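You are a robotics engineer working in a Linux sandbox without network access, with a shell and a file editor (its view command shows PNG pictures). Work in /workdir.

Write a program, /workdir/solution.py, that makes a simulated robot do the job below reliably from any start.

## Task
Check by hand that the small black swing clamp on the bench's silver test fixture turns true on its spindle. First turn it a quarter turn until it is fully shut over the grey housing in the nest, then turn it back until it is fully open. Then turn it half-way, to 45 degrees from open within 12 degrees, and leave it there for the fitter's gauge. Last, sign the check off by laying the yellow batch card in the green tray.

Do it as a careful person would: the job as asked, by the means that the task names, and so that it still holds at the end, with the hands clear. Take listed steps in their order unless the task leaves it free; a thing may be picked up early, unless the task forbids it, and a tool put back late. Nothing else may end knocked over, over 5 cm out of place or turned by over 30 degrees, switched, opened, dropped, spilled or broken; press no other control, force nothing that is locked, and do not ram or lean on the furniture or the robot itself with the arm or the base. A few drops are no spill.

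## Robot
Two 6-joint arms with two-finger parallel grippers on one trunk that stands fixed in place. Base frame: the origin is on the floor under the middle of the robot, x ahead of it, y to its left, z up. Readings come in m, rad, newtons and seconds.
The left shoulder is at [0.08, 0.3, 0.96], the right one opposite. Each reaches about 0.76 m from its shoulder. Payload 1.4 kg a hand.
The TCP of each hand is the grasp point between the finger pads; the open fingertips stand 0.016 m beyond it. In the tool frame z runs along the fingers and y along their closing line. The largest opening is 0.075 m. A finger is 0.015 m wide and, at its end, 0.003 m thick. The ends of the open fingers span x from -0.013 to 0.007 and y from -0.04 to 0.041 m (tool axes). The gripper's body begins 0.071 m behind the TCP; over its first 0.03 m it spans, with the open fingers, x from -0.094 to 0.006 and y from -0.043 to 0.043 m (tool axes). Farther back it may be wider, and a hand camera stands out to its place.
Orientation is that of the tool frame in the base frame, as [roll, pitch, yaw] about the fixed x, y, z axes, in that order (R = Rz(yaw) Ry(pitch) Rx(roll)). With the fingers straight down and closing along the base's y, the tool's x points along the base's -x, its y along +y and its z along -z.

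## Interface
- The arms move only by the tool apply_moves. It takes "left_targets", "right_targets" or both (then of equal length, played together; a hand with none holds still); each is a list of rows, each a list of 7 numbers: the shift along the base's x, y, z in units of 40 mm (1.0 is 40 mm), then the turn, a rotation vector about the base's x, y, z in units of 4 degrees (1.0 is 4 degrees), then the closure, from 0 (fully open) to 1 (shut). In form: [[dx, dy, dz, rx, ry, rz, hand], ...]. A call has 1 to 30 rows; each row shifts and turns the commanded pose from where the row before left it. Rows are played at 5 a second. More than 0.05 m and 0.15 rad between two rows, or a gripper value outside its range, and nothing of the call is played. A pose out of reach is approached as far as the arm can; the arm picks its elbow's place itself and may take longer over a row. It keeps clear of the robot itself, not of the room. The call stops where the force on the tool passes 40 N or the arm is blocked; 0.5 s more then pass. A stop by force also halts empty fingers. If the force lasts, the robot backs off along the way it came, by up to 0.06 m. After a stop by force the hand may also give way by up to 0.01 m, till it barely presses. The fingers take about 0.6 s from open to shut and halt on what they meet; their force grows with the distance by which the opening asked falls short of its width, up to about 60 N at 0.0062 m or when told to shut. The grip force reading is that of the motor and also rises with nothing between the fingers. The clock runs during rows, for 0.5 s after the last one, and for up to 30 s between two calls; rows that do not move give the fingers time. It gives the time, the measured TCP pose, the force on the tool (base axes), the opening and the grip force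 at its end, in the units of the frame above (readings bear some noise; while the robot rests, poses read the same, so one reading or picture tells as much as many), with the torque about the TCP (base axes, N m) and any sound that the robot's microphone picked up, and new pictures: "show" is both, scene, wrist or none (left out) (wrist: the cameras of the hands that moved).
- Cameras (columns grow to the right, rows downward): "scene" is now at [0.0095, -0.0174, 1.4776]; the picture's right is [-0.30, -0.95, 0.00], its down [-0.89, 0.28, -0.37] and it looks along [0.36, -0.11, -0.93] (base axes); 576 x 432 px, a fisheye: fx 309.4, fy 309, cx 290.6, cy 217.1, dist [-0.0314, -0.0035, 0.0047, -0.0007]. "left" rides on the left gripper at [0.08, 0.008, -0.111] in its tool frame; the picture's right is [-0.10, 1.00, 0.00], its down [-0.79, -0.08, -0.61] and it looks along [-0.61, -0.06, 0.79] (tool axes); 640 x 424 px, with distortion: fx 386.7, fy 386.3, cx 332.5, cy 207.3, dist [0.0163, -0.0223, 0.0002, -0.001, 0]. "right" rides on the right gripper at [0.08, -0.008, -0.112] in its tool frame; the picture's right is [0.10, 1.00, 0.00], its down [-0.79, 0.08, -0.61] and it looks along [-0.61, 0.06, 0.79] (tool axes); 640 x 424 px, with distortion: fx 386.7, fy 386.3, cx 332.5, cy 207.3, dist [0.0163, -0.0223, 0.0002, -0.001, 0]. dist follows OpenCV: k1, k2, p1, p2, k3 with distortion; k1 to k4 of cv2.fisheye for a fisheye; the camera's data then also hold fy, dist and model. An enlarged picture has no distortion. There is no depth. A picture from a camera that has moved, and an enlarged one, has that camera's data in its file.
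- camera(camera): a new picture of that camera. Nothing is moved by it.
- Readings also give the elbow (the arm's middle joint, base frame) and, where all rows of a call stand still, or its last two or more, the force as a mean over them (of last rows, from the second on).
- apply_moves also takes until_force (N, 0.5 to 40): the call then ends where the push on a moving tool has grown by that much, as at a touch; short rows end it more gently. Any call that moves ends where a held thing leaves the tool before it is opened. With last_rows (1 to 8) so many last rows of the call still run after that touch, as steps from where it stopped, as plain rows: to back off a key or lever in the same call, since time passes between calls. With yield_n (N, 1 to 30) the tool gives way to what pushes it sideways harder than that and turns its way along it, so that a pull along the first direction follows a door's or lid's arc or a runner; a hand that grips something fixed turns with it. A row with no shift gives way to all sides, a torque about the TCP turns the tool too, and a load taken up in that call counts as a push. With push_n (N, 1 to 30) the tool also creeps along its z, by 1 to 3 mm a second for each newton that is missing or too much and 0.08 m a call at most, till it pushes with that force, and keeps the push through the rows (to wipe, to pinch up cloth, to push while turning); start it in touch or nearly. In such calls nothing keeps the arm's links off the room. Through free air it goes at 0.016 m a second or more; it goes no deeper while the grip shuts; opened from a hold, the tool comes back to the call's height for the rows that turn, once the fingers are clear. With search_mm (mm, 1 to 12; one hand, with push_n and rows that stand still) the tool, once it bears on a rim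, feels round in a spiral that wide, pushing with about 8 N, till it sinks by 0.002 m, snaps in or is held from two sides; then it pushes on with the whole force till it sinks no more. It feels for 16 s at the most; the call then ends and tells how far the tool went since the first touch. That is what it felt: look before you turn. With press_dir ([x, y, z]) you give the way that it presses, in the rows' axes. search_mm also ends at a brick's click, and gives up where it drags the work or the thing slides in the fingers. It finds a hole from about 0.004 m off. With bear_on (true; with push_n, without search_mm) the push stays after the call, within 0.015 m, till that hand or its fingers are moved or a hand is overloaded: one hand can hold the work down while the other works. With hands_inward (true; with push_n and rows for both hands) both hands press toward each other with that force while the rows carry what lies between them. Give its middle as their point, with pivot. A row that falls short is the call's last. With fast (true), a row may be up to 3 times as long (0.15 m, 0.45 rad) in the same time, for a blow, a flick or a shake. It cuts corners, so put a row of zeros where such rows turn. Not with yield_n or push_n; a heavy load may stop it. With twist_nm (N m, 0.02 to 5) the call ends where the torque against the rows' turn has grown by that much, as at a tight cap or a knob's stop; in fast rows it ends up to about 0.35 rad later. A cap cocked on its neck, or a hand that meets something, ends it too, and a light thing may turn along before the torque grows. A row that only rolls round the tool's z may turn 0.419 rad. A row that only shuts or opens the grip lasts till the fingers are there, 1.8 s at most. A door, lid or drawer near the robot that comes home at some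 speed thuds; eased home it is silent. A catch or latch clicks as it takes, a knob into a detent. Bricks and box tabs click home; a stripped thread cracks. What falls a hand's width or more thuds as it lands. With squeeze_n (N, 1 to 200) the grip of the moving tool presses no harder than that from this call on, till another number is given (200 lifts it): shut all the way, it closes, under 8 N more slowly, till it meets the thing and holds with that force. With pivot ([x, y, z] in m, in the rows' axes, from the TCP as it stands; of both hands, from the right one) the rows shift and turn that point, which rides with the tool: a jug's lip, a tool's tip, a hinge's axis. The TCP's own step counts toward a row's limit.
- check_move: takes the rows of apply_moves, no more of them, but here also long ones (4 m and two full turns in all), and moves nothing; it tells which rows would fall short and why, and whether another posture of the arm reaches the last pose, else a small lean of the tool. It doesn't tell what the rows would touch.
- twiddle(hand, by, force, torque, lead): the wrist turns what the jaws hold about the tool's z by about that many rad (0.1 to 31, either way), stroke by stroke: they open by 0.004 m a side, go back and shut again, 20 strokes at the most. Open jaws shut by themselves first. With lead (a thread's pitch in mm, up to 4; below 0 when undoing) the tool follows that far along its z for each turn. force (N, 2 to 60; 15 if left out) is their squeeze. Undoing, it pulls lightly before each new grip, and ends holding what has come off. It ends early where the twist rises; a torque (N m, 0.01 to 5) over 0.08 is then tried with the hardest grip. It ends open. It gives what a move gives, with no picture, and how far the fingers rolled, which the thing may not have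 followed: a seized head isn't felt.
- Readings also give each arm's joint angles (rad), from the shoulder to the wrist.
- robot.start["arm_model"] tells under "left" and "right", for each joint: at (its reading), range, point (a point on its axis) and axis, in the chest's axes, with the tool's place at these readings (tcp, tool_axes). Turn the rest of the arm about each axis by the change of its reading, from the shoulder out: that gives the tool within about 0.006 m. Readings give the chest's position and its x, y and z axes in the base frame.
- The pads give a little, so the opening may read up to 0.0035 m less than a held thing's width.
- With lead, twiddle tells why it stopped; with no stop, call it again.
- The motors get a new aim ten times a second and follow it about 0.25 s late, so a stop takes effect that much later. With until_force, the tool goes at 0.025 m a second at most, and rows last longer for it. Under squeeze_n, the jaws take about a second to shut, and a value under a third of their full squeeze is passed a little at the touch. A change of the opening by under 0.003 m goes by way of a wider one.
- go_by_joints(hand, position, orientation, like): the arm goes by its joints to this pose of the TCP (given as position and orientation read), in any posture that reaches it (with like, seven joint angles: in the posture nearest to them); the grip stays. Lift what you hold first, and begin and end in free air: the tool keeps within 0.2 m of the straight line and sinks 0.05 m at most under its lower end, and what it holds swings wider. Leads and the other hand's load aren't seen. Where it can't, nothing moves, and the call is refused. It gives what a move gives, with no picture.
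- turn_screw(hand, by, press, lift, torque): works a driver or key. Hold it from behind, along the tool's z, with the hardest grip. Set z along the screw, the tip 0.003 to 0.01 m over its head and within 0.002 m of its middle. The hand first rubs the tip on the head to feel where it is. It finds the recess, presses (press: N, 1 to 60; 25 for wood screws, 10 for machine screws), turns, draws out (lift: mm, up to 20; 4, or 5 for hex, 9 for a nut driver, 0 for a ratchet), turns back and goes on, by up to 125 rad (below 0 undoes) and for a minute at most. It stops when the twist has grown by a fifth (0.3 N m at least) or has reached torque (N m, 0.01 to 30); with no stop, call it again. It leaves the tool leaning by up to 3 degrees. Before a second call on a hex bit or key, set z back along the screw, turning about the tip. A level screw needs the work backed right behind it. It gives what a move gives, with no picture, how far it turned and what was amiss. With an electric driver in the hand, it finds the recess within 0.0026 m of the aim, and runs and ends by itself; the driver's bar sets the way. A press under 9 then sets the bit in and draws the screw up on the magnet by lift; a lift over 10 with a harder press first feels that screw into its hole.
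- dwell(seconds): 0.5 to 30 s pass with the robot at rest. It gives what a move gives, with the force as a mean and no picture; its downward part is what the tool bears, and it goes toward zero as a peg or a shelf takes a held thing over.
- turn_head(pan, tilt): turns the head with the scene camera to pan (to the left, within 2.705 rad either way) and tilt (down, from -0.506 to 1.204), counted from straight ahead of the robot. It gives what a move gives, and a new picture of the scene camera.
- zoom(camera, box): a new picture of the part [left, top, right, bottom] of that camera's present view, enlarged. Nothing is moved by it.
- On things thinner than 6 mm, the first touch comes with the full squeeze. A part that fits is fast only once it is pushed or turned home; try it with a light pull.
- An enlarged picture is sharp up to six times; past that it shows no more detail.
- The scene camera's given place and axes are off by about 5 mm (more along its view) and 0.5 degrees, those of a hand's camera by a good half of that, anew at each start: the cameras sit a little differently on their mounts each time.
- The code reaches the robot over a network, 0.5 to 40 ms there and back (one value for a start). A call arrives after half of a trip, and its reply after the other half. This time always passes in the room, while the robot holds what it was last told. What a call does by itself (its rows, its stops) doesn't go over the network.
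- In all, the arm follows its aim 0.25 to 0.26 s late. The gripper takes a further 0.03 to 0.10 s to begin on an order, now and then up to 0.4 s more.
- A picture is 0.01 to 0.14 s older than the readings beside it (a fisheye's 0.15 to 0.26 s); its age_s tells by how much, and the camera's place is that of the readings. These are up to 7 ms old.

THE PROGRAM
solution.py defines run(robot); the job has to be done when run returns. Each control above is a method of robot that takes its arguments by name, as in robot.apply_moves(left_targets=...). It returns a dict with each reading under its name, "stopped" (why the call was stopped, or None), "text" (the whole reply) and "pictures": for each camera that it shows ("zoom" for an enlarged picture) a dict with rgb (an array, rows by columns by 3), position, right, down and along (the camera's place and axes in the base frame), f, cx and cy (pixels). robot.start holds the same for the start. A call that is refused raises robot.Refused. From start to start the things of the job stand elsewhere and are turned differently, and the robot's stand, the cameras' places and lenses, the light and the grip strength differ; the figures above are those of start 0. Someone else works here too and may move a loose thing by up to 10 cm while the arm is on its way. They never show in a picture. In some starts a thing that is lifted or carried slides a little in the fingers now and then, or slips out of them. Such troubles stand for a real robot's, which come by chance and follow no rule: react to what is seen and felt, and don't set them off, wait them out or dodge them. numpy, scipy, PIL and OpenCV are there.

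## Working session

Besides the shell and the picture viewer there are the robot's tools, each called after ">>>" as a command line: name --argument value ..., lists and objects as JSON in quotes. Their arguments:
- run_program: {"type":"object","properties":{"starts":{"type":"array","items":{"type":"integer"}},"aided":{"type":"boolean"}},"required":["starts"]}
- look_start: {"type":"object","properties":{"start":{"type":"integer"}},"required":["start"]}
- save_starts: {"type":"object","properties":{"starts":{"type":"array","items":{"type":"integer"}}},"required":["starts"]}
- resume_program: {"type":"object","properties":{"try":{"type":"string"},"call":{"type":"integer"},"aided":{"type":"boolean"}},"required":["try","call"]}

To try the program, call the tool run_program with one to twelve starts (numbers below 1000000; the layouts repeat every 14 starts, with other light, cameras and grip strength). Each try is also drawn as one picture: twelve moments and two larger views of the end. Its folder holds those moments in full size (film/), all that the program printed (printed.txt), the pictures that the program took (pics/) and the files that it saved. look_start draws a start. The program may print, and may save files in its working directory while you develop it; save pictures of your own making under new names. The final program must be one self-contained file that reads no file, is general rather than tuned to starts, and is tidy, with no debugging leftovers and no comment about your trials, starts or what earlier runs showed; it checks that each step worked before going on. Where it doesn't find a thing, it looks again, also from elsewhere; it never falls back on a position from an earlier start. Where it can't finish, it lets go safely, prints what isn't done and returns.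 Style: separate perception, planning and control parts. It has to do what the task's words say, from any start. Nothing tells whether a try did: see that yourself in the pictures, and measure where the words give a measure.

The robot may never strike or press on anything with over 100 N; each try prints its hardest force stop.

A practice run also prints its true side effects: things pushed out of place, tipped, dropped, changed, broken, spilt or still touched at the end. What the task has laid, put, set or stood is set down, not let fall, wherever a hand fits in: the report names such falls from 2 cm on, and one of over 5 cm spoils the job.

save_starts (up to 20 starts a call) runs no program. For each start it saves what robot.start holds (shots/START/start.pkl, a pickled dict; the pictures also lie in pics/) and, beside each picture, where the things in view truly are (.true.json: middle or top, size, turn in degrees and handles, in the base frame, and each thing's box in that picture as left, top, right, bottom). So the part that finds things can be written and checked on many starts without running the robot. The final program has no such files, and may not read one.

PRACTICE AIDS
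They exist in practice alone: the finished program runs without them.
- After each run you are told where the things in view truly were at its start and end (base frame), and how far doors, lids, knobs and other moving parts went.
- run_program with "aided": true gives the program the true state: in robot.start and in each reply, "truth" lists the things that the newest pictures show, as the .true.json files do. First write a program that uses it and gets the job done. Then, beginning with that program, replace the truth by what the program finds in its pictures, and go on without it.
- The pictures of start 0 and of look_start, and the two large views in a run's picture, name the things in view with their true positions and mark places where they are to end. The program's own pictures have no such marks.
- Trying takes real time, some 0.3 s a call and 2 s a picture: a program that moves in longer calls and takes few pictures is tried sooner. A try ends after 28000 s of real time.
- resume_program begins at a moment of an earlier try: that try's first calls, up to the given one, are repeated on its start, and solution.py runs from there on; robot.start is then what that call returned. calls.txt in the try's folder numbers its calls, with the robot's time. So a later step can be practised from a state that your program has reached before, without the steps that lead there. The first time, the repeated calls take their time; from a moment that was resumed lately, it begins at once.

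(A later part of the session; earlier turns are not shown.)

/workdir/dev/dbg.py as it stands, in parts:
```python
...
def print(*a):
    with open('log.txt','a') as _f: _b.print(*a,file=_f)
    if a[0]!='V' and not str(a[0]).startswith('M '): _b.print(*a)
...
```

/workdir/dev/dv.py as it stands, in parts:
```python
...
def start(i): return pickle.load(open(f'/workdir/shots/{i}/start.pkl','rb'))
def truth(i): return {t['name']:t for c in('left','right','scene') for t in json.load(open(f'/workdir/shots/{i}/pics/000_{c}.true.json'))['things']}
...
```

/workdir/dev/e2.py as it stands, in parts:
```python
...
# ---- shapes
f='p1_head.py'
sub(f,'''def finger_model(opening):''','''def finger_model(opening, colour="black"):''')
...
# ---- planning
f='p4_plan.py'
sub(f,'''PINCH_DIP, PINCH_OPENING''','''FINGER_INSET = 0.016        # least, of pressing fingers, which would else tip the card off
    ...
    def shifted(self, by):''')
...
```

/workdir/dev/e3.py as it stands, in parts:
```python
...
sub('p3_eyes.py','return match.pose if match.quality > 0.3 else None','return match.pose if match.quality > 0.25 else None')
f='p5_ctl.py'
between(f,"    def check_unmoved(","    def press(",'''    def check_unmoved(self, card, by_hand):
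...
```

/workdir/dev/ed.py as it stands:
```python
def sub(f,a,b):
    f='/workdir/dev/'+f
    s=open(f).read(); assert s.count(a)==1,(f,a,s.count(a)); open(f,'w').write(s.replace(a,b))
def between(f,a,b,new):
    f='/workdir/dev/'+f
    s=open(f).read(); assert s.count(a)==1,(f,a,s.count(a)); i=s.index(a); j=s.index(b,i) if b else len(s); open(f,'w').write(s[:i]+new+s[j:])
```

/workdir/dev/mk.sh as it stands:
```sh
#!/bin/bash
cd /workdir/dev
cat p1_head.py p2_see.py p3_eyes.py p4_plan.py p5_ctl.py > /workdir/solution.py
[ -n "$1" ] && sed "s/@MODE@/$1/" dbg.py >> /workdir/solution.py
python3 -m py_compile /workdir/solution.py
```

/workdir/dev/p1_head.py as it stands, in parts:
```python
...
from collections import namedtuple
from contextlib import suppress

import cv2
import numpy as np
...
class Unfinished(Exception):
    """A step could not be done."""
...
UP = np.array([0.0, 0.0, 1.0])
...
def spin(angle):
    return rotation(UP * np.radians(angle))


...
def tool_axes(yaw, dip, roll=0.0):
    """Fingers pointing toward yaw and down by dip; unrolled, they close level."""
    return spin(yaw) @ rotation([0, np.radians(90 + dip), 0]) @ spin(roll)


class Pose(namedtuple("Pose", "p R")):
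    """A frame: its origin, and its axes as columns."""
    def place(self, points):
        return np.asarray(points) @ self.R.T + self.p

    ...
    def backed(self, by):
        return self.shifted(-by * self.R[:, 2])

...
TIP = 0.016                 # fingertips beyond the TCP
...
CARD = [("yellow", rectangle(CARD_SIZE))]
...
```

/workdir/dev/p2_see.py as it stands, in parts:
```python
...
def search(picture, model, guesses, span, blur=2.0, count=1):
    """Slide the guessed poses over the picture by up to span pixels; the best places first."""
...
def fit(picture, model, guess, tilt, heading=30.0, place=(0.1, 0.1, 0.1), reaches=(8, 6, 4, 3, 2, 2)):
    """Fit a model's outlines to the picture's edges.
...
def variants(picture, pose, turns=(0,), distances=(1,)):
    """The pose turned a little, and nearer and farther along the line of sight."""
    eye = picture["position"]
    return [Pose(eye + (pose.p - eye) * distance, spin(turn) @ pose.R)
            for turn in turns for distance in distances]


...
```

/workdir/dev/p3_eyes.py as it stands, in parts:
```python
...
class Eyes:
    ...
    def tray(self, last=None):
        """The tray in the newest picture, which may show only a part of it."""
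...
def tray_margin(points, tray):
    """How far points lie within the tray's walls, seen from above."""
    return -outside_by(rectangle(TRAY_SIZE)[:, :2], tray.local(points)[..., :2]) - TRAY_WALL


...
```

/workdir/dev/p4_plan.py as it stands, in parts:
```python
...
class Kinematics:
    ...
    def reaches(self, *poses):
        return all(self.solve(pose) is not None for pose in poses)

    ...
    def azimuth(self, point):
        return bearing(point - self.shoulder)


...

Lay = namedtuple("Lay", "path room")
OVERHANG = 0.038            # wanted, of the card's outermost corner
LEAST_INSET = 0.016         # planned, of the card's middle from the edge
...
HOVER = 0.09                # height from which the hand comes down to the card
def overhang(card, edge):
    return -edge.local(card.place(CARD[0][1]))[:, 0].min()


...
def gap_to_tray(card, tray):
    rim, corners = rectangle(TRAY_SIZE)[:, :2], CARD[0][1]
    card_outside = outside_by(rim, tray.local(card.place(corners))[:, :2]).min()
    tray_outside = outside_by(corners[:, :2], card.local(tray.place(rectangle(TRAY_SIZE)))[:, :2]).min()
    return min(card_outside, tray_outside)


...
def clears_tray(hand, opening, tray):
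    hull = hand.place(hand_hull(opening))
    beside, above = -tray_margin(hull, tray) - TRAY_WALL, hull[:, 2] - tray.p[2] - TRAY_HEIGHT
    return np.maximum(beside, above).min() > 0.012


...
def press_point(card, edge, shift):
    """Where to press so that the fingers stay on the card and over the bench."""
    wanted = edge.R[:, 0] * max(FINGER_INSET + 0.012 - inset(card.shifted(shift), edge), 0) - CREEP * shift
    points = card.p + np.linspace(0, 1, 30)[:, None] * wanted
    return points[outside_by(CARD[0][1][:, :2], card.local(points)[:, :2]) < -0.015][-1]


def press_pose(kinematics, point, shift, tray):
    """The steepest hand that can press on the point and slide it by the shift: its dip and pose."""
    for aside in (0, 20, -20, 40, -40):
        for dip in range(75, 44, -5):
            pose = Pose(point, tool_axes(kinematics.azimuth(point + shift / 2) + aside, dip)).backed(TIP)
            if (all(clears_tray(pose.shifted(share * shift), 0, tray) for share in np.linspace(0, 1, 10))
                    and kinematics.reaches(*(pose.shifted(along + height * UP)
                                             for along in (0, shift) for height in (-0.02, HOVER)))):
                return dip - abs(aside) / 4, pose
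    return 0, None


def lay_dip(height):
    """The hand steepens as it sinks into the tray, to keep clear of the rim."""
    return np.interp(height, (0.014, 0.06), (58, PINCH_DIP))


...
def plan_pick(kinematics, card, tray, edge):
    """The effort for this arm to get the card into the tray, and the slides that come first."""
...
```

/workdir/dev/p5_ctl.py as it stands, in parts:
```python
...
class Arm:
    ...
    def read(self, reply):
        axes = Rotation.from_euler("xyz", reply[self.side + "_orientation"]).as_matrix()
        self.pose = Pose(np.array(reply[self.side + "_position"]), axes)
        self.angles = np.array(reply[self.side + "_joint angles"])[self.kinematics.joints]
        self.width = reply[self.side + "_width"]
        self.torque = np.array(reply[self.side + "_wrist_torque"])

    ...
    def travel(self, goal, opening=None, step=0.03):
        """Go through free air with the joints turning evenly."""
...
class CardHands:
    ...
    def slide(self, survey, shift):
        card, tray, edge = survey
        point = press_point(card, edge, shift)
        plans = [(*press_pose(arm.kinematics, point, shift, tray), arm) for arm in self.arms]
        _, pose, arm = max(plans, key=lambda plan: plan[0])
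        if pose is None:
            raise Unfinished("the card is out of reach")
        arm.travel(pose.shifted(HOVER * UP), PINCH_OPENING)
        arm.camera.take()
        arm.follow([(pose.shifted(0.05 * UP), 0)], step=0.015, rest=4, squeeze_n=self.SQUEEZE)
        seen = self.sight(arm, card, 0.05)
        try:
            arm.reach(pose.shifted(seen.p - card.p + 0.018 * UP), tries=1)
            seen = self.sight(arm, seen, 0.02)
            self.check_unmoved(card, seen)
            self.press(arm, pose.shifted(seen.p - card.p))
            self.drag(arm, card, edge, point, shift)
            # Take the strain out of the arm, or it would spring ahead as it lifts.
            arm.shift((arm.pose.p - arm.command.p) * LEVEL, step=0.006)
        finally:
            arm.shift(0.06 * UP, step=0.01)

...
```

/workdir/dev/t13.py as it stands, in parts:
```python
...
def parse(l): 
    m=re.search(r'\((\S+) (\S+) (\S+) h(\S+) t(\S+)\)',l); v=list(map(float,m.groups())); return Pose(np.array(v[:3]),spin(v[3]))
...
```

View /workdir/runs/029_start16/film.png

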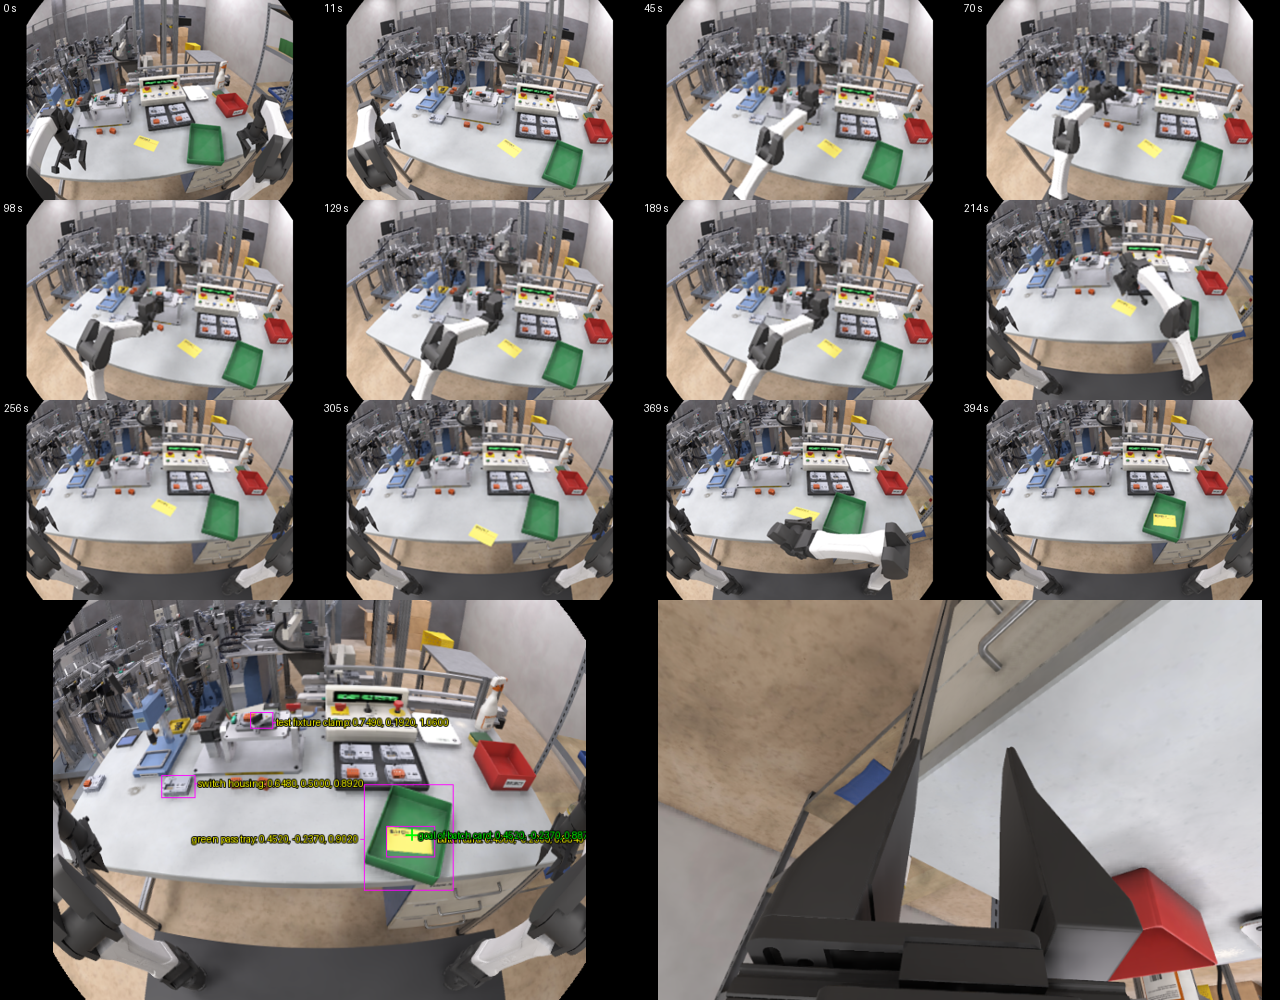

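```bash
cd /workdir/dev; cat > /tmp/e.py <<'E'
from ed import *
between('p3_eyes.py','        guesses = [guess for distance in (0.9','        matches = [fit(picture, model, guess, tilt=4','''        guesses = []
        for distance in (0.9, 0.95, 1, 1.05, 1.1):
            turned = variants(picture, expected, (-8, 0, 8), (distance,))
            guesses += search(picture, model, turned, span, blur=2.5, count=2)
''')
E
PYTHONPATH=. python3 /tmp/e.py; cat > t22.py <<'E'
from dv import *
from multiprocessing import Pool
def job(n):
    rng=np.random.default_rng(n); i=n%14
    s=start(i); t=truth(i); K={k:Kinematics(s,k) for k in('left','right')}
    c=t['batch card']; tr=t['green pass tray']
    edge=Pose(np.array([.32,0,.88]),np.eye(3))
    while True:
        a=rng.uniform(0,2*np.pi); d=rng.uniform(.05,.1)*np.array([np.cos(a),np.sin(a),0]); which=rng.random()<.7
        card=Pose(np.array(c['centre'])+d*which,spin(c['yaw'])); tray=Pose(np.r_[tr['centre'][:2],.88]+d*(1-which),spin(tr['yaw']))
        if gap_to_tray(card,tray)>0.003 and overhang(card,edge)<0.02 and tray.p[0]>.37: break
    c0=card
    for step in range(4):
        r=[(*plan_pick(K[k],card,tray,edge),k) for k in K]
        e,sl,k=min(r,key=lambda a:a[0])
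        if sl is None: return n,i,'NOPLAN',step,np.round(c0.p[:2],3),round(c0.heading),np.round(tray.p[:2],3),round(tray.heading),round(gap_to_tray(c0,tray),3)
        if not sl: return n,i,'ok',step
        pt=press_point(card,edge,sl[0]); pp=[press_pose(K[k],pt,sl[0],tray) for k in K]
        if max(p[0] for p in pp)==0: return n,i,'NOPRESS',step,np.round(c0.p[:2],3),round(c0.heading),np.round(tray.p[:2],3),round(tray.heading),np.round(sl,2).tolist()
        card=card.shifted(sl[0])
    return n,i,'LOOP'
with Pool(2) as P: R=P.map(job,range(int(sys.argv[1])))
from collections import Counter
print(Counter((r[2],r[3]) for r in R))
for r in R:
    if r[2]!='ok': print(*r)
E
time OMP_NUM_THREADS=1 python3 t22.py 210
```

```text
Counter({('ok', 1): 204, ('ok', 2): 4, ('NOPLAN', 0): 1, ('NOPRESS', 0): 1})
125 13 NOPLAN 0 [0.444 0.173] 128 [ 0.426 -0.04 ] -90 0.01
147 7 NOPRESS 0 [0.62  0.122] 179 [ 0.435 -0.174] -77 [[-0.27, 0.0, 0.0]]
real	5m17.685s
user	9m18.832s
sys	0m48.569s
```

```bash
cd /workdir/dev; cat > /tmp/e.py <<'E'
from ed import *
sub('p4_plan.py','''Lay = namedtuple("Lay", "path room")
''','''Press = namedtuple("Press", "point shift hand merit")
Lay = namedtuple("Lay", "path room")
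''')
between('p4_plan.py','def press_pose(','def lay_dip(','''def plan_press(kinematics, card, tray, edge, shift):
    """The steepest hand that can press on the card and slide it by the shift, or by a part of it; or None."""
    for share in (1, 0.5, 0.25):
        part = share * shift
        point = press_point(card, edge, part)
        for aside, dip in product((0, 20, -20, 40, -40), range(75, 44, -5)):
            hand = Pose(point, tool_axes(kinematics.azimuth(point + part / 2) + aside, dip)).backed(TIP)
            if (all(clears_tray(hand.shifted(t * part), 0, tray) for t in np.linspace(0, 1, 10))
                    and kinematics.reaches(*(hand.shifted(along + height * UP)
                                             for along in (0, part) for height in (-0.02, HOVER)))):
                return Press(point, part, hand, share * (dip - abs(aside) / 4))
    return None


''')
sub('p1_head.py','from contextlib import suppress\n','from contextlib import suppress\nfrom itertools import product\n')
between('p5_ctl.py','        card, tray, edge = survey\n        point = press_point','        arm.travel(pose.shifted(HOVER * UP)','''        card, _, edge = survey
        plans = [(plan, arm) for arm in self.arms if (plan := plan_press(arm.kinematics, *survey, shift))]
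        if not plans:
            raise Unfinished("the card is out of reach")
        (point, shift, pose, _), arm = max(plans, key=lambda option: option[0].merit)
''')
E
PYTHONPATH=. python3 /tmp/e.py; python3 --version; cat > t23.py <<'E'
from dv import *
import re,ast
for f in sorted(glob.glob('/workdir/runs/02[679]_start*/log.txt')+glob.glob('/workdir/runs/03*_start*/log.txt')):
    L=open(f).read().splitlines()
    sv=[l for l in L if l.startswith('V survey')]
    if 'Done.' not in L: continue
    P=[Pose(np.array(m[:3],float),spin(float(m[3]))) for m in re.findall(r'\((\S+) (\S+) (\S+) h(\S+) t',sv[-1])]
    card,tray=P[:2]
    card=Pose(card.p+ (card.p-[0.05,0,1.45])*(tray.p[2]+.004-card.p[2])/(card.p[2]-1.45),card.R)
    room=[l for l in L if l.startswith('V plan_lay [[[')][-1].split(']')[1].split()[-1]
    lay=[l for l in L if 'lay<transfer' in l][-3]
    print(f.split('/')[3],'room',room,'margins',np.round(tray_margin(card.place(CARD[0][1]),tray)*1e3).astype(int),re.search(r' e \[.*?\] F \[.*?\]',lay)[0],lay.split('card')[1])
E
python3 t23.py
```

```text
Python 3.13.15
026_start20 room 0.021 margins [25 26 10  6]  e [-1, -1, 12] F [-4, 7, 0]  [0.466, -0.185, 0.884] -142.0 0
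026_start21 room 0.029 margins [65 26 13 34]  e [-2, 1, 6] F [-7, 6, -2]  [0.483, -0.128, 0.884] 116.0 0
026_start22 room 0.023 margins [70 17 26 28]  e [-1, 0, 5] F [-4, 5, -1]  [0.437, -0.187, 0.896] 83.0 9
026_start26 room 0.024 margins [56 27 31 43]  e [-3, 0, -2] F [-2, 0, 0]  [0.404, -0.276, 0.884] 94.0 0
026_start28 room 0.027 margins [65 56 37 12]  e [0, 1, 6] F [-5, -2, 1]  [0.478, -0.266, 0.884] 66.0 0
026_start29 room 0.011 margins [18 21 11 70]  e [-1, 1, 3] F [-2, 4, 0]  [0.413, -0.165, 0.896] 139.0 11
027_start16 room 0.021 margins [28 70  9 24]  e [4, 4, 8] F [-4, 1, 3]  [0.466, -0.347, 0.884] -165.0 0
027_start21 room 0.029 margins [53 26 26 46]  e [2, -4, 5] F [-6, 8, -1]  [0.453, -0.194, 0.884] 112.0 0
027_start25 room 0.025 margins [80 26 19 19]  e [0, 0, 0] F [1, 0, 0]  [0.483, -0.343, 0.894] 106.0 7
027_start41 room 0.024 margins [53 39 47 25]  e [0, 0, 2] F [-3, 4, -1]  [0.409, -0.092, 0.884] 73.0 0
027_start49 room 0.029 margins [72 29 12 27]  e [3, 1, -3] F [-4, 6, -1]  [0.47, -0.189, 0.884] 110.0 0
027_start60 room 0.013 margins [39  9  1 42]  e [1, 1, 5] F [-5, 6, -1]  [0.497, -0.214, 0.884] -95.0 0
027_start68 room 0.024 margins [55 30 34 43]  e [0, 0, -2] F [-3, -2, -2]  [0.405, -0.274, 0.884] 94.0 0
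029_start16 room 0.020 margins [38 14 34 18]  e [7, 3, 11] F [-4, -1, 3]  [0.438, -0.229, 0.884] -99.0 0
029_start32 room 0.014 margins [31 16 16 31]  e [3, 0, 6] F [-4, 6, 0]  [0.435, -0.204, 0.894] -86.0 10
029_start33 room 0.006 margins [27 42 -1 54]  e [1, 4, 5] F [-6, 6, -2]  [0.487, -0.197, 0.884] 137.0 0
029_start34 room 0.022 margins [22 28 46  5]  e [-1, -3, 11] F [-5, 7, 1]  [0.446, -0.155, 0.884] -142.0 0
029_start35 room 0.029 margins [72 36 12 27]  e [2, 1, 7] F [-4, 6, -1]  [0.468, -0.181, 0.884] 110.0 0
029_start36 room 0.023 margins [79 32 18 22]  e [-4, 0, 2] F [-5, 5, -2]  [0.452, -0.19, 0.884] 88.0 0
029_start37 room 0.024 margins [47 37 41 52]  e [-1, -2, -5] F [-3, 4, -1]  [0.418, -0.175, 0.884] 86.0 0
029_start38 room 0.011 margins [49 -2  2 40]  e [-1, 1, 2] F [-2, 0, 0]  [0.48, -0.308, 0.898] -30.0 12
029_start39 room 0.025 margins [81 30 21 17]  e [-2, 0, 1] F [-2, 0, -1]  [0.483, -0.342, 0.895] 104.0 10
029_start40 room 0.024 margins [72 26 16 27]  e [0, 0, -3] F [-3, -1, -2]  [0.408, -0.283, 0.884] 83.0 0
```

```bash
cd /workdir/dev; ./mk.sh; cd ..; python3 -m pyflakes solution.py 2>&1 | head; awk 'length>110' solution.py | wc -l; awk '{ if (length>m) m=length } END {print m, NR}' solution.py; python3 - <<'E'
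import ast,re
src=open('/workdir/solution.py').read()
t=ast.parse(src)
names=set()
for n in ast.walk(t):
    if isinstance(n,(ast.FunctionDef,ast.ClassDef)): names.add(n.name)
    if isinstance(n,ast.Name) and isinstance(n.ctx,ast.Store): names.add(n.id)
    if isinstance(n,ast.Attribute) and isinstance(n.ctx,ast.Store): names.add(n.attr)
    if isinstance(n,ast.arg): names.add(n.arg)
print([n for n in names if len(re.findall(r'\b'+n+r'\b',src))<2])
E
```

```text
python3.13: No module named pyflakes
7
119 1369
['run']
```

>>> run_program --starts '[100,101,102,103,104,105,106,107,108,109,110,111]'

```text
start 100: the program ran to its end; ended at 344 s after 187 calls; force stops 0; side effects: none; picture: runs/030_start100/film.png
truly, at the start (base frame, m): test fixture clamp middle [0.738, 0.187, 1.064], turned to 0.0 degrees (shut 90.0, open 0.0); batch card middle [0.534, -0.011, 0.88], turned -122.0 degrees; green pass tray middle [0.447, -0.331, 0.902], turned -22.0 degrees; terminal block middle [0.65, 0.276, 0.893], turned -87.0 degrees; terminal block middle [0.645, 0.186, 0.893], turned -114.0 degrees; switch housing middle [0.648, 0.5, 0.892], turned -87.0 degrees
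truly, at the end (base frame, m): test fixture clamp middle [0.749, 0.192, 1.06], turned to 46.4 degrees (shut 90.0, open 0.0); batch card middle [0.445, -0.342, 0.884], turned -159.0 degrees; green pass tray middle [0.447, -0.331, 0.902], turned -22.0 degrees; switch housing middle [0.648, 0.5, 0.892], turned -87.0 degrees
truly, parts that move: test fixture clamp turns from 90 (shut) to 0 (open) degrees: 0 at the start, 0 to 90 on the way, 46.4 at the end; press ram slides from -1 (shut) to 52 (open) mm: -0 at the start, -0 to -0 on the way, -0 at the end; test fixture clamp spindle slides from 0 (shut) to 8 (open) mm: 0 at the start, 0 to 8 on the way, 4.1 at the end; test fixture tilting table turns from 0 (shut) to 65 (open) degrees: 0 at the start, 0 to 0 on the way, 0 at the end; press lever turns from 0 (shut) to 70 (open) degrees: -0 at the start, -0 to -0 on the way, -0 at the end; test fixture clamp pad slides from 0 (shut) to 3 (open) mm: -0 at the start, -0 to 1.2 on the way, -0 at the end; air valve turns from 0 (shut) to 90 (open) degrees: 90 at the start, 90 to 90 on the way, 90 at the end; main switch turns from 0 (shut) to 90 (open) degrees: 90 at the start, 90 to 90 on the way, 90 at the end
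The clamp stands at 90 degrees from open.
The clamp stands at -0 degrees from open.
The clamp stands at 47 degrees from open.
The card lies in the tray.
Done.

start 101: the program ran to its end; ended at 303 s after 158 calls; force stops 0; side effects: batch card was let fall 3 cm into its place; picture: runs/030_start101/film.png
truly, at the start (base frame, m): test fixture clamp middle [0.738, 0.137, 1.064], turned to 0.0 degrees (shut 90.0, open 0.0); batch card middle [0.418, -0.078, 0.88], turned -68.0 degrees; green pass tray middle [0.478, -0.313, 0.902], turned 100.0 degrees; terminal block middle [0.65, 0.201, 0.893], turned -87.0 degrees; terminal block middle [0.645, 0.111, 0.893], turned -114.0 degrees; top drawer middle [0.552, -0.555, 0.676], slid to 0.0 (shut 0.0, open 0.42); terminal block middle [0.669, -0.31, 0.905], turned -87.0 degrees; switch housing middle [0.682, -0.331, 0.896], turned -87.0 degrees; switch housing middle [0.648, 0.45, 0.892], turned -87.0 degrees; switch housing middle [0.682, -0.187, 0.896], turned -90.0 degrees; terminal block middle [0.67, -0.165, 0.905], turned -90.0 degrees
truly, at the end (base frame, m): test fixture clamp middle [0.748, 0.141, 1.06], turned to 41.9 degrees (shut 90.0, open 0.0); batch card middle [0.496, -0.318, 0.884], turned -92.0 degrees; green pass tray middle [0.478, -0.313, 0.902], turned 100.0 degrees; switch housing middle [0.648, 0.45, 0.892], turned -87.0 degrees
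truly, parts that move: test fixture clamp turns from 90 (shut) to 0 (open) degrees: 0 at the start, 0 to 90 on the way, 41.9 at the end; top drawer slides from 0 (shut) to 420 (open) mm: 0 at the start, 0 to 0 on the way, 0 at the end; press ram slides from -1 (shut) to 52 (open) mm: -0 at the start, -0 to -0 on the way, -0 at the end; press lever turns from 0 (shut) to 70 (open) degrees: -0 at the start, -0 to -0 on the way, -0 at the end; test fixture clamp spindle slides from 0 (shut) to 8 (open) mm: 0 at the start, 0 to 8 on the way, 3.7 at the end; test fixture tilting table turns from 0 (shut) to 65 (open) degrees: 0 at the start, 0 to 0 on the way, 0 at the end; test fixture clamp pad slides from 0 (shut) to 3 (open) mm: -0 at the start, -0 to 1.2 on the way, -0 at the end; air valve turns from 0 (shut) to 90 (open) degrees: 90 at the start, 90 to 90 on the way, 90 at the end
The clamp stands at 90 degrees from open.
The clamp stands at -0 degrees from open.
The clamp stands at 42 degrees from open.
The card lies in the tray.
Done.

start 102: the program ran to its end; ended at 316 s after 163 calls; force stops 0; side effects: none; picture: runs/030_start102/film.png
truly, at the start (base frame, m): test fixture clamp middle [0.738, 0.287, 1.064], turned to 0.0 degrees (shut 90.0, open 0.0); batch card middle [0.533, 0.107, 0.88], turned -44.0 degrees; green pass tray middle [0.461, -0.198, 0.902], turned -179.0 degrees; top drawer middle [0.552, -0.405, 0.676], slid to 0.0 (shut 0.0, open 0.42); terminal block middle [0.645, 0.284, 0.893], turned -114.0 degrees; terminal block middle [0.65, 0.374, 0.893], turned -87.0 degrees; terminal block middle [0.67, 0.008, 0.905], turned -90.0 degrees; switch housing middle [0.682, -0.158, 0.896], turned -87.0 degrees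; terminal block middle [0.669, -0.137, 0.905], turned -87.0 degrees
truly, at the end (base frame, m): test fixture clamp middle [0.749, 0.291, 1.06], turned to 44.4 degrees (shut 90.0, open 0.0); batch card middle [0.47, -0.204, 0.884], turned -85.0 degrees; green pass tray middle [0.461, -0.198, 0.902], turned -179.0 degrees
truly, parts that move: test fixture clamp turns from 90 (shut) to 0 (open) degrees: 0 at the start, 0 to 90 on the way, 44.4 at the end; top drawer slides from 0 (shut) to 420 (open) mm: 0 at the start, 0 to 0 on the way, 0 at the end; test fixture clamp spindle slides from 0 (shut) to 8 (open) mm: 0 at the start, 0 to 8 on the way, 3.9 at the end; test fixture clamp pad slides from 0 (shut) to 3 (open) mm: -0 at the start, -0 to 1.2 on the way, -0 at the end; test fixture tilting table turns from 0 (shut) to 65 (open) degrees: 0 at the start, 0 to 0 on the way, 0 at the end; press ram slides from -1 (shut) to 52 (open) mm: -0 at the start, -0 to -0 on the way, -0 at the end; press lever turns from 0 (shut) to 70 (open) degrees: -0 at the start, -0 to -0 on the way, -0 at the end; air valve turns from 0 (shut) to 90 (open) degrees: 90 at the start, 90 to 90 on the way, 90 at the end
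The clamp stands at 91 degrees from open.
The clamp stands at 0 degrees from open.
The clamp stands at 45 degrees from open.
The card lies in the tray.
Done.

start 103: the program ran to its end; ended at 310 s after 161 calls; force stops 0; side effects: card was dropped, not set down; batch card was let fall 5 cm into its place; picture: runs/030_start103/film.png
truly, at the start (base frame, m): test fixture clamp middle [0.738, 0.187, 1.064], turned to 0.0 degrees (shut 90.0, open 0.0); batch card middle [0.452, 0.101, 0.88], turned -144.0 degrees; green pass tray middle [0.473, -0.199, 0.902], turned -98.0 degrees; terminal block middle [0.65, 0.315, 0.893], turned -87.0 degrees; terminal block middle [0.645, 0.225, 0.893], turned -114.0 degrees; top drawer middle [0.552, -0.505, 0.676], slid to 0.0 (shut 0.0, open 0.42); switch housing middle [0.648, 0.5, 0.892], turned -87.0 degrees; terminal block middle [0.669, -0.196, 0.905], turned -87.0 degrees; switch housing middle [0.682, -0.217, 0.896], turned -87.0 degrees
truly, at the end (base frame, m): test fixture clamp middle [0.749, 0.191, 1.06], turned to 45.6 degrees (shut 90.0, open 0.0); batch card middle [0.484, -0.235, 0.884], turned 124.0 degrees; green pass tray middle [0.473, -0.199, 0.902], turned -98.0 degrees; switch housing middle [0.648, 0.5, 0.892], turned -87.0 degrees
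truly, parts that move: test fixture clamp turns from 90 (shut) to 0 (open) degrees: 0 at the start, 0 to 90 on the way, 45.6 at the end; top drawer slides from 0 (shut) to 420 (open) mm: 0 at the start, 0 to 0 on the way, 0 at the end; press ram slides from -1 (shut) to 52 (open) mm: -0 at the start, -0 to -0 on the way, -0 at the end; test fixture clamp spindle slides from 0 (shut) to 8 (open) mm: 0 at the start, 0 to 8 on the way, 4.1 at the end; press lever turns from 0 (shut) to 70 (open) degrees: -0 at the start, -0 to -0 on the way, -0 at the end; test fixture tilting table turns from 0 (shut) to 65 (open) degrees: 0 at the start, 0 to 0 on the way, 0 at the end; test fixture clamp pad slides from 0 (shut) to 3 (open) mm: -0 at the start, -0 to 1.2 on the way, -0 at the end; air valve turns from 0 (shut) to 90 (open) degrees: 90 at the start, 90 to 90 on the way, 90 at the end
The clamp stands at 90 degrees from open.
The clamp stands at 0 degrees from open.
The clamp stands at 46 degrees from open.
The card lies in the tray.
Done.

start 104: the program ran to its end; ended at 346 s after 182 calls; force stops 0; side effects: none; picture: runs/030_start104/film.png
truly, at the start (base frame, m): test fixture clamp middle [0.738, 0.287, 1.064], turned to 0.0 degrees (shut 90.0, open 0.0); batch card middle [0.442, 0.133, 0.88], turned -103.0 degrees; green pass tray middle [0.426, -0.14, 0.902], turned -66.0 degrees; terminal block middle [0.614, 0.36, 0.893], turned -114.0 degrees; top drawer middle [0.552, -0.405, 0.676], slid to 0.0 (shut 0.0, open 0.42); terminal block middle [0.639, 0.084, 0.905], turned -90.0 degrees; terminal block middle [0.619, 0.45, 0.893], turned -87.0 degrees; switch housing middle [0.651, 0.062, 0.896], turned -90.0 degrees
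truly, at the end (base frame, m): test fixture clamp middle [0.749, 0.291, 1.06], turned to 44.7 degrees (shut 90.0, open 0.0); batch card middle [0.464, -0.172, 0.884], turned -140.0 degrees; green pass tray middle [0.427, -0.137, 0.902], turned -66.0 degrees; terminal block middle [0.619, 0.45, 0.893], turned -87.0 degrees; terminal block middle [0.614, 0.36, 0.893], turned -114.0 degrees; switch housing middle [0.648, 0.6, 0.892], turned -87.0 degrees
truly, parts that move: test fixture clamp turns from 90 (shut) to 0 (open) degrees: 0 at the start, 0 to 90 on the way, 44.7 at the end; top drawer slides from 0 (shut) to 420 (open) mm: 0 at the start, 0 to 0 on the way, 0 at the end; test fixture clamp spindle slides from 0 (shut) to 8 (open) mm: 0 at the start, 0 to 8 on the way, 4 at the end; test fixture clamp pad slides from 0 (shut) to 3 (open) mm: -0 at the start, -0 to 1.2 on the way, -0 at the end; test fixture tilting table turns from 0 (shut) to 65 (open) degrees: 0 at the start, 0 to 0 on the way, 0 at the end; press ram slides from -1 (shut) to 52 (open) mm: -0 at the start, -0 to -0 on the way, -0 at the end; press lever turns from 0 (shut) to 70 (open) degrees: -0 at the start, -0 to -0 on the way, -0 at the end; air valve turns from 0 (shut) to 90 (open) degrees: 90 at the start, 90 to 90 on the way, 90 at the end
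The clamp stands at 90 degrees from open.
Trying again: the hand's camera does not see the clamp
The clamp stands at -0 degrees from open.
The clamp stands at 45 degrees from open.
Trying again: the card is not where it was
The card lies in the tray.
Done.

start 105: the program ran to its end; ended at 318 s after 168 calls; force stops 0; side effects: none; picture: runs/030_start105/film.png
truly, at the start (base frame, m): test fixture clamp middle [0.738, 0.287, 1.064], turned to 0.0 degrees (shut 90.0, open 0.0); batch card middle [0.531, 0.128, 0.88], turned 179.0 degrees; green pass tray middle [0.435, -0.174, 0.902], turned -77.0 degrees; top drawer middle [0.552, -0.405, 0.676], slid to 0.0 (shut 0.0, open 0.42); terminal block middle [0.645, 0.334, 0.893], turned -114.0 degrees; terminal block middle [0.65, 0.424, 0.893], turned -87.0 degrees; terminal block middle [0.67, 0.058, 0.905], turned -90.0 degrees; switch housing middle [0.682, 0.036, 0.896], turned -90.0 degrees
truly, at the end (base frame, m): test fixture clamp middle [0.749, 0.292, 1.06], turned to 47.1 degrees (shut 90.0, open 0.0); batch card middle [0.473, -0.205, 0.884], turned 111.0 degrees; green pass tray middle [0.436, -0.175, 0.902], turned -77.0 degrees; terminal block middle [0.65, 0.424, 0.893], turned -87.0 degrees; switch housing middle [0.648, 0.6, 0.892], turned -87.0 degrees
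truly, parts that move: test fixture clamp turns from 90 (shut) to 0 (open) degrees: 0 at the start, 0 to 90 on the way, 47.1 at the end; top drawer slides from 0 (shut) to 420 (open) mm: 0 at the start, 0 to 0 on the way, 0 at the end; test fixture clamp spindle slides from 0 (shut) to 8 (open) mm: 0 at the start, 0 to 8 on the way, 4.2 at the end; test fixture clamp pad slides from 0 (shut) to 3 (open) mm: -0 at the start, -0 to 1.2 on the way, -0 at the end; test fixture tilting table turns from 0 (shut) to 65 (open) degrees: 0 at the start, 0 to 0 on the way, 0 at the end; press ram slides from -1 (shut) to 52 (open) mm: -0 at the start, -0 to -0 on the way, -0 at the end; press lever turns from 0 (shut) to 70 (open) degrees: -0 at the start, -0 to -0 on the way, -0 at the end; air valve turns from 0 (shut) to 90 (open) degrees: 90 at the start, 90 to 90 on the way, 90 at the end
The clamp stands at 90 degrees from open.
The clamp stands at 0 degrees from open.
The clamp stands at 47 degrees from open.
The card lies in the tray.
Done.

start 106: the program ran to its end; ended at 309 s after 165 calls; force stops 0; side effects: none; picture: runs/030_start106/film.png
truly, at the start (base frame, m): test fixture clamp middle [0.738, 0.187, 1.064], turned to 0.0 degrees (shut 90.0, open 0.0); batch card middle [0.435, 0.082, 0.88], turned 138.0 degrees; green pass tray middle [0.437, -0.167, 0.902], turned 111.0 degrees; terminal block middle [0.645, 0.233, 0.893], turned -114.0 degrees; top drawer middle [0.552, -0.505, 0.676], slid to 0.0 (shut 0.0, open 0.42); terminal block middle [0.65, 0.323, 0.893], turned -87.0 degrees; terminal block middle [0.669, -0.188, 0.905], turned -87.0 degrees; switch housing middle [0.682, -0.209, 0.896], turned -87.0 degrees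; switch housing middle [0.648, 0.5, 0.892], turned -87.0 degrees
truly, at the end (base frame, m): test fixture clamp middle [0.749, 0.191, 1.06], turned to 44.1 degrees (shut 90.0, open 0.0); batch card middle [0.444, -0.189, 0.884], turned 86.0 degrees; green pass tray middle [0.437, -0.167, 0.902], turned 111.0 degrees
truly, parts that move: test fixture clamp turns from 90 (shut) to 0 (open) degrees: 0 at the start, 0 to 90 on the way, 44.1 at the end; top drawer slides from 0 (shut) to 420 (open) mm: 0 at the start, 0 to 0 on the way, 0 at the end; press ram slides from -1 (shut) to 52 (open) mm: -0 at the start, -0 to -0 on the way, -0 at the end; test fixture clamp spindle slides from 0 (shut) to 8 (open) mm: 0 at the start, 0 to 8 on the way, 3.9 at the end; press lever turns from 0 (shut) to 70 (open) degrees: -0 at the start, -0 to -0 on the way, -0 at the end; test fixture tilting table turns from 0 (shut) to 65 (open) degrees: 0 at the start, 0 to 0 on the way, 0 at the end; test fixture clamp pad slides from 0 (shut) to 3 (open) mm: -0 at the start, -0 to 1.2 on the way, -0 at the end; air valve turns from 0 (shut) to 90 (open) degrees: 90 at the start, 90 to 90 on the way, 90 at the end
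The clamp stands at 90 degrees from open.
The clamp stands at -0 degrees from open.
The clamp stands at 44 degrees from open.
The card lies in the tray.
Done.

start 107: the program ran to its end; ended at 314 s after 164 calls; force stops 0; side effects: none; picture: runs/030_start107/film.png
truly, at the start (base frame, m): test fixture clamp middle [0.738, 0.187, 1.064], turned to 0.0 degrees (shut 90.0, open 0.0); batch card middle [0.52, 0.125, 0.88], turned 152.0 degrees; green pass tray middle [0.418, -0.158, 0.902], turned 81.0 degrees; terminal block middle [0.589, 0.26, 0.893], turned -114.0 degrees; top drawer middle [0.552, -0.505, 0.676], slid to 0.0 (shut 0.0, open 0.42); switch housing middle [0.626, -0.182, 0.896], turned -87.0 degrees; terminal block middle [0.613, -0.161, 0.905], turned -87.0 degrees; terminal block middle [0.614, -0.016, 0.905], turned -90.0 degrees; switch housing middle [0.648, 0.5, 0.892], turned -87.0 degrees; switch housing middle [0.626, -0.038, 0.896], turned -90.0 degrees
truly, at the end (base frame, m): test fixture clamp middle [0.749, 0.191, 1.06], turned to 45.3 degrees (shut 90.0, open 0.0); batch card middle [0.446, -0.173, 0.884], turned 89.0 degrees; green pass tray middle [0.418, -0.158, 0.902], turned 81.0 degrees; terminal block middle [0.594, 0.35, 0.893], turned -87.0 degrees; switch housing middle [0.648, 0.5, 0.892], turned -87.0 degrees
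truly, parts that move: test fixture clamp turns from 90 (shut) to 0 (open) degrees: 0 at the start, 0 to 90 on the way, 45.3 at the end; top drawer slides from 0 (shut) to 420 (open) mm: 0 at the start, 0 to 0 on the way, 0 at the end; press ram slides from -1 (shut) to 52 (open) mm: -0 at the start, -0 to -0 on the way, -0 at the end; test fixture clamp spindle slides from 0 (shut) to 8 (open) mm: 0 at the start, 0 to 8 on the way, 4 at the end; test fixture tilting table turns from 0 (shut) to 65 (open) degrees: 0 at the start, 0 to 0 on the way, 0 at the end; press lever turns from 0 (shut) to 70 (open) degrees: -0 at the start, -0 to -0 on the way, -0 at the end; test fixture clamp pad slides from 0 (shut) to 3 (open) mm: -0 at the start, -0 to 1.2 on the way, -0 at the end; air valve turns from 0 (shut) to 90 (open) degrees: 90 at the start, 90 to 90 on the way, 90 at the end
The clamp stands at 90 degrees from open.
The clamp stands at -0 degrees from open.
The clamp stands at 46 degrees from open.
The card lies in the tray.
Done.

start 108: the program ran to its end; ended at 314 s after 169 calls; force stops 0; side effects: none; picture: runs/030_start108/film.png
truly, at the start (base frame, m): test fixture clamp middle [0.738, 0.237, 1.064], turned to 0.0 degrees (shut 90.0, open 0.0); batch card middle [0.478, 0.003, 0.88], turned -6.0 degrees; green pass tray middle [0.436, -0.34, 0.902], turned 58.0 degrees; terminal block middle [0.65, 0.303, 0.893], turned -87.0 degrees; terminal block middle [0.645, 0.213, 0.893], turned -114.0 degrees; switch housing middle [0.648, 0.55, 0.892], turned -87.0 degrees
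truly, at the end (base frame, m): test fixture clamp middle [0.749, 0.241, 1.06], turned to 45.0 degrees (shut 90.0, open 0.0); batch card middle [0.42, -0.405, 0.884], turned -30.0 degrees; green pass tray middle [0.436, -0.34, 0.902], turned 58.0 degrees; switch housing middle [0.648, 0.55, 0.892], turned -87.0 degrees
truly, parts that move: test fixture clamp turns from 90 (shut) to 0 (open) degrees: 0 at the start, 0 to 90 on the way, 45 at the end; test fixture clamp spindle slides from 0 (shut) to 8 (open) mm: 0 at the start, 0 to 8 on the way, 4 at the end; press ram slides from -1 (shut) to 52 (open) mm: -0 at the start, -0 to -0 on the way, -0 at the end; test fixture tilting table turns from 0 (shut) to 65 (open) degrees: 0 at the start, 0 to 0 on the way, 0 at the end; test fixture clamp pad slides from 0 (shut) to 3 (open) mm: -0 at the start, -0 to 1.2 on the way, -0 at the end; press lever turns from 0 (shut) to 70 (open) degrees: -0 at the start, -0 to -0 on the way, -0 at the end; air valve turns from 0 (shut) to 90 (open) degrees: 90 at the start, 90 to 90 on the way, 90 at the end; main switch turns from 0 (shut) to 90 (open) degrees: 90 at the start, 90 to 90 on the way, 90 at the end
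The clamp stands at 90 degrees from open.
The clamp stands at -0 degrees from open.
The clamp stands at 45 degrees from open.
The card lies in the tray.
Done.

start 109: the program ran to its end; ended at 345 s after 194 calls; force stops 0; side effects: none; picture: runs/030_start109/film.png
truly, at the start (base frame, m): test fixture clamp middle [0.738, 0.187, 1.064], turned to 0.0 degrees (shut 90.0, open 0.0); batch card middle [0.479, 0.008, 0.88], turned 134.0 degrees; green pass tray middle [0.451, -0.319, 0.902], turned 110.0 degrees; terminal block middle [0.65, 0.308, 0.893], turned -87.0 degrees; terminal block middle [0.645, 0.218, 0.893], turned -114.0 degrees; switch housing middle [0.648, 0.5, 0.892], turned -87.0 degrees
truly, at the end (base frame, m): test fixture clamp middle [0.749, 0.192, 1.06], turned to 48.1 degrees (shut 90.0, open 0.0); batch card middle [0.459, -0.321, 0.884], turned 106.0 degrees; green pass tray middle [0.451, -0.319, 0.902], turned 109.0 degrees; switch housing middle [0.648, 0.5, 0.892], turned -87.0 degrees
truly, parts that move: test fixture clamp turns from 90 (shut) to 0 (open) degrees: 0 at the start, 0 to 90 on the way, 48.1 at the end; press ram slides from -1 (shut) to 52 (open) mm: -0 at the start, -0 to -0 on the way, -0 at the end; test fixture clamp spindle slides from 0 (shut) to 8 (open) mm: 0 at the start, 0 to 8 on the way, 4.3 at the end; press lever turns from 0 (shut) to 70 (open) degrees: -0 at the start, -0 to -0 on the way, -0 at the end; test fixture tilting table turns from 0 (shut) to 65 (open) degrees: 0 at the start, 0 to 0 on the way, 0 at the end; test fixture clamp pad slides from 0 (shut) to 3 (open) mm: -0 at the start, -0 to 1.2 on the way, -0 at the end; air valve turns from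 0 (shut) to 90 (open) degrees: 90 at the start, 90 to 90 on the way, 90 at the end; main switch turns from 0 (shut) to 90 (open) degrees: 90 at the start, 90 to 90 on the way, 90 at the end
The clamp stands at 90 degrees from open.
The clamp stands at 0 degrees from open.
The clamp stands at 48 degrees from open.
The card lies in the tray.
Done.

start 110: the program ran to its end; ended at 372 s after 185 calls; force stops 0; side effects: none; picture: runs/030_start110/film.png
truly, at the start (base frame, m): test fixture clamp middle [0.738, 0.137, 1.064], turned to 0.0 degrees (shut 90.0, open 0.0); batch card middle [0.4, 0.052, 0.88], turned 59.0 degrees; green pass tray middle [0.394, -0.25, 0.902], turned -89.0 degrees; terminal block middle [0.583, 0.3, 0.893], turned -87.0 degrees; terminal block middle [0.578, 0.21, 0.893], turned -114.0 degrees; switch housing middle [0.648, 0.45, 0.892], turned -87.0 degrees
truly, at the end (base frame, m): test fixture clamp middle [0.747, 0.14, 1.06], turned to 38.8 degrees (shut 90.0, open 0.0); batch card middle [0.4, 0.052, 0.88], turned 59.0 degrees; green pass tray middle [0.394, -0.25, 0.902], turned -89.0 degrees; terminal block middle [0.583, 0.3, 0.893], turned -87.0 degrees
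truly, parts that move: test fixture clamp turns from 90 (shut) to 0 (open) degrees: 0 at the start, 0 to 90 on the way, 38.8 at the end; press ram slides from -1 (shut) to 52 (open) mm: -0 at the start, -0 to -0 on the way, -0 at the end; press lever turns from 0 (shut) to 70 (open) degrees: -0 at the start, -0 to -0 on the way, -0 at the end; test fixture clamp spindle slides from 0 (shut) to 8 (open) mm: 0 at the start, 0 to 8 on the way, 3.5 at the end; test fixture tilting table turns from 0 (shut) to 65 (open) degrees: 0 at the start, 0 to 0.1 on the way, 0.1 at the end; test fixture clamp pad slides from 0 (shut) to 3 (open) mm: -0 at the start, -0 to 1.2 on the way, -0 at the end; air valve turns from 0 (shut) to 90 (open) degrees: 90 at the start, 90 to 90 on the way, 90 at the end; main switch turns from 0 (shut) to 90 (open) degrees: 90 at the start, 90 to 90 on the way, 90 at the end
The clamp stands at 90 degrees from open.
Trying again: the left arm was stopped: stopped in row 4 (left hand): the held thing left the tool; the commanded pose is now the measured one
Trying again: the hand does not get to the clamp's tab
Stopped, as the clamp did not get to 0 degrees. Not done: open the clamp, set the clamp half-way, lay the card in the tray.

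start 111: the program ran to its end; ended at 324 s after 171 calls; force stops 0; side effects: none; picture: runs/030_start111/film.png
truly, at the start (base frame, m): test fixture clamp middle [0.738, 0.287, 1.064], turned to 0.0 degrees (shut 90.0, open 0.0); batch card middle [0.444, 0.173, 0.88], turned 128.0 degrees; green pass tray middle [0.402, -0.09, 0.902], turned -90.0 degrees; top drawer middle [0.552, -0.405, 0.676], slid to 0.0 (shut 0.0, open 0.42); terminal block middle [0.592, 0.084, 0.905], turned -90.0 degrees; switch housing middle [0.604, 0.062, 0.896], turned -90.0 degrees; terminal block middle [0.591, -0.061, 0.905], turned -87.0 degrees; switch housing middle [0.604, -0.082, 0.896], turned -87.0 degrees; black parts tray middle [0.657, -0.01, 0.891], turned -90.0 degrees
truly, at the end (base frame, m): test fixture clamp middle [0.749, 0.292, 1.06], turned to 46.3 degrees (shut 90.0, open 0.0); batch card middle [0.407, -0.088, 0.884], turned 73.0 degrees; green pass tray middle [0.402, -0.09, 0.902], turned -90.0 degrees; terminal block middle [0.572, 0.45, 0.893], turned -87.0 degrees; terminal block middle [0.567, 0.36, 0.893], turned -114.0 degrees
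truly, parts that move: test fixture clamp turns from 90 (shut) to 0 (open) degrees: 0 at the start, 0 to 90 on the way, 46.3 at the end; top drawer slides from 0 (shut) to 420 (open) mm: 0 at the start, 0 to 0 on the way, 0 at the end; test fixture clamp spindle slides from 0 (shut) to 8 (open) mm: 0 at the start, 0 to 8 on the way, 4.1 at the end; test fixture clamp pad slides from 0 (shut) to 3 (open) mm: -0 at the start, -0 to 1.2 on the way, -0 at the end; test fixture tilting table turns from 0 (shut) to 65 (open) degrees: 0 at the start, 0 to 0 on the way, 0 at the end; press ram slides from -1 (shut) to 52 (open) mm: -0 at the start, -0 to -0 on the way, -0 at the end; press lever turns from 0 (shut) to 70 (open) degrees: -0 at the start, -0 to -0 on the way, -0 at the end; air valve turns from 0 (shut) to 90 (open) degrees: 90 at the start, 90 to 90 on the way, 90 at the end
The clamp stands at 90 degrees from open.
The clamp stands at 0 degrees from open.
The clamp stands at 46 degrees from open.
Trying again: the card is not where it was
The card lies in the tray.
Done.
```

```bash
cd /workdir; cp solution.py dev/clean_030.py; ls runs | tail -3; for s in 101 103; do echo == $s; tail -22 runs/030_start$s/calls.txt | tr '\n' ';'; echo; ls runs/030_start$s/pics | grep png | tail -14 | tr '\n' ' '; echo; done; dev/mk.sh all
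```

```text
030_start109
030_start110
030_start111
== 101
137 263.3 s apply_moves;138 264.3 s apply_moves;139 264.3 s zoom;140 264.4 s zoom;141 265.6 s apply_moves;142 270.2 s apply_moves;143 272.7 s apply_moves;144 276.6 s apply_moves;145 276.7 s camera;146 276.7 s zoom;147 282.4 s apply_moves;148 282.4 s camera;149 282.4 s zoom;150 282.9 s camera;151 285.2 s apply_moves;152 291.8 s apply_moves;153 294.9 s apply_moves;154 296.9 s apply_moves;155 297.8 s apply_moves;156 302.5 s apply_moves;157 302.6 s camera;158 302.7 s zoom;
156_scene.png 157_zoom.png 161_right.png 164_zoom.png 165_zoom.png 168_zoom.png 169_zoom.png 175_scene.png 176_zoom.png 178_scene.png 179_zoom.png 180_right.png 188_scene.png 189_zoom.png 
== 103
140 266.7 s apply_moves;141 266.7 s zoom;142 266.8 s zoom;143 267.9 s apply_moves;144 272.3 s apply_moves;145 274.8 s apply_moves;146 279.1 s apply_moves;147 279.1 s camera;148 279.1 s zoom;149 285.3 s apply_moves;150 285.3 s camera;151 285.3 s zoom;152 285.9 s camera;153 288.4 s apply_moves;154 294.7 s apply_moves;155 297.8 s apply_moves;156 299.8 s apply_moves;157 300.7 s apply_moves;158 305.3 s apply_moves;159 309.6 s apply_moves;160 309.6 s camera;161 309.7 s zoom;
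159_scene.png 160_zoom.png 164_left.png 167_zoom.png 168_zoom.png 170_zoom.png 171_zoom.png 177_scene.png 178_zoom.png 180_scene.png 181_zoom.png 182_left.png 191_scene.png 192_zoom.png 
```

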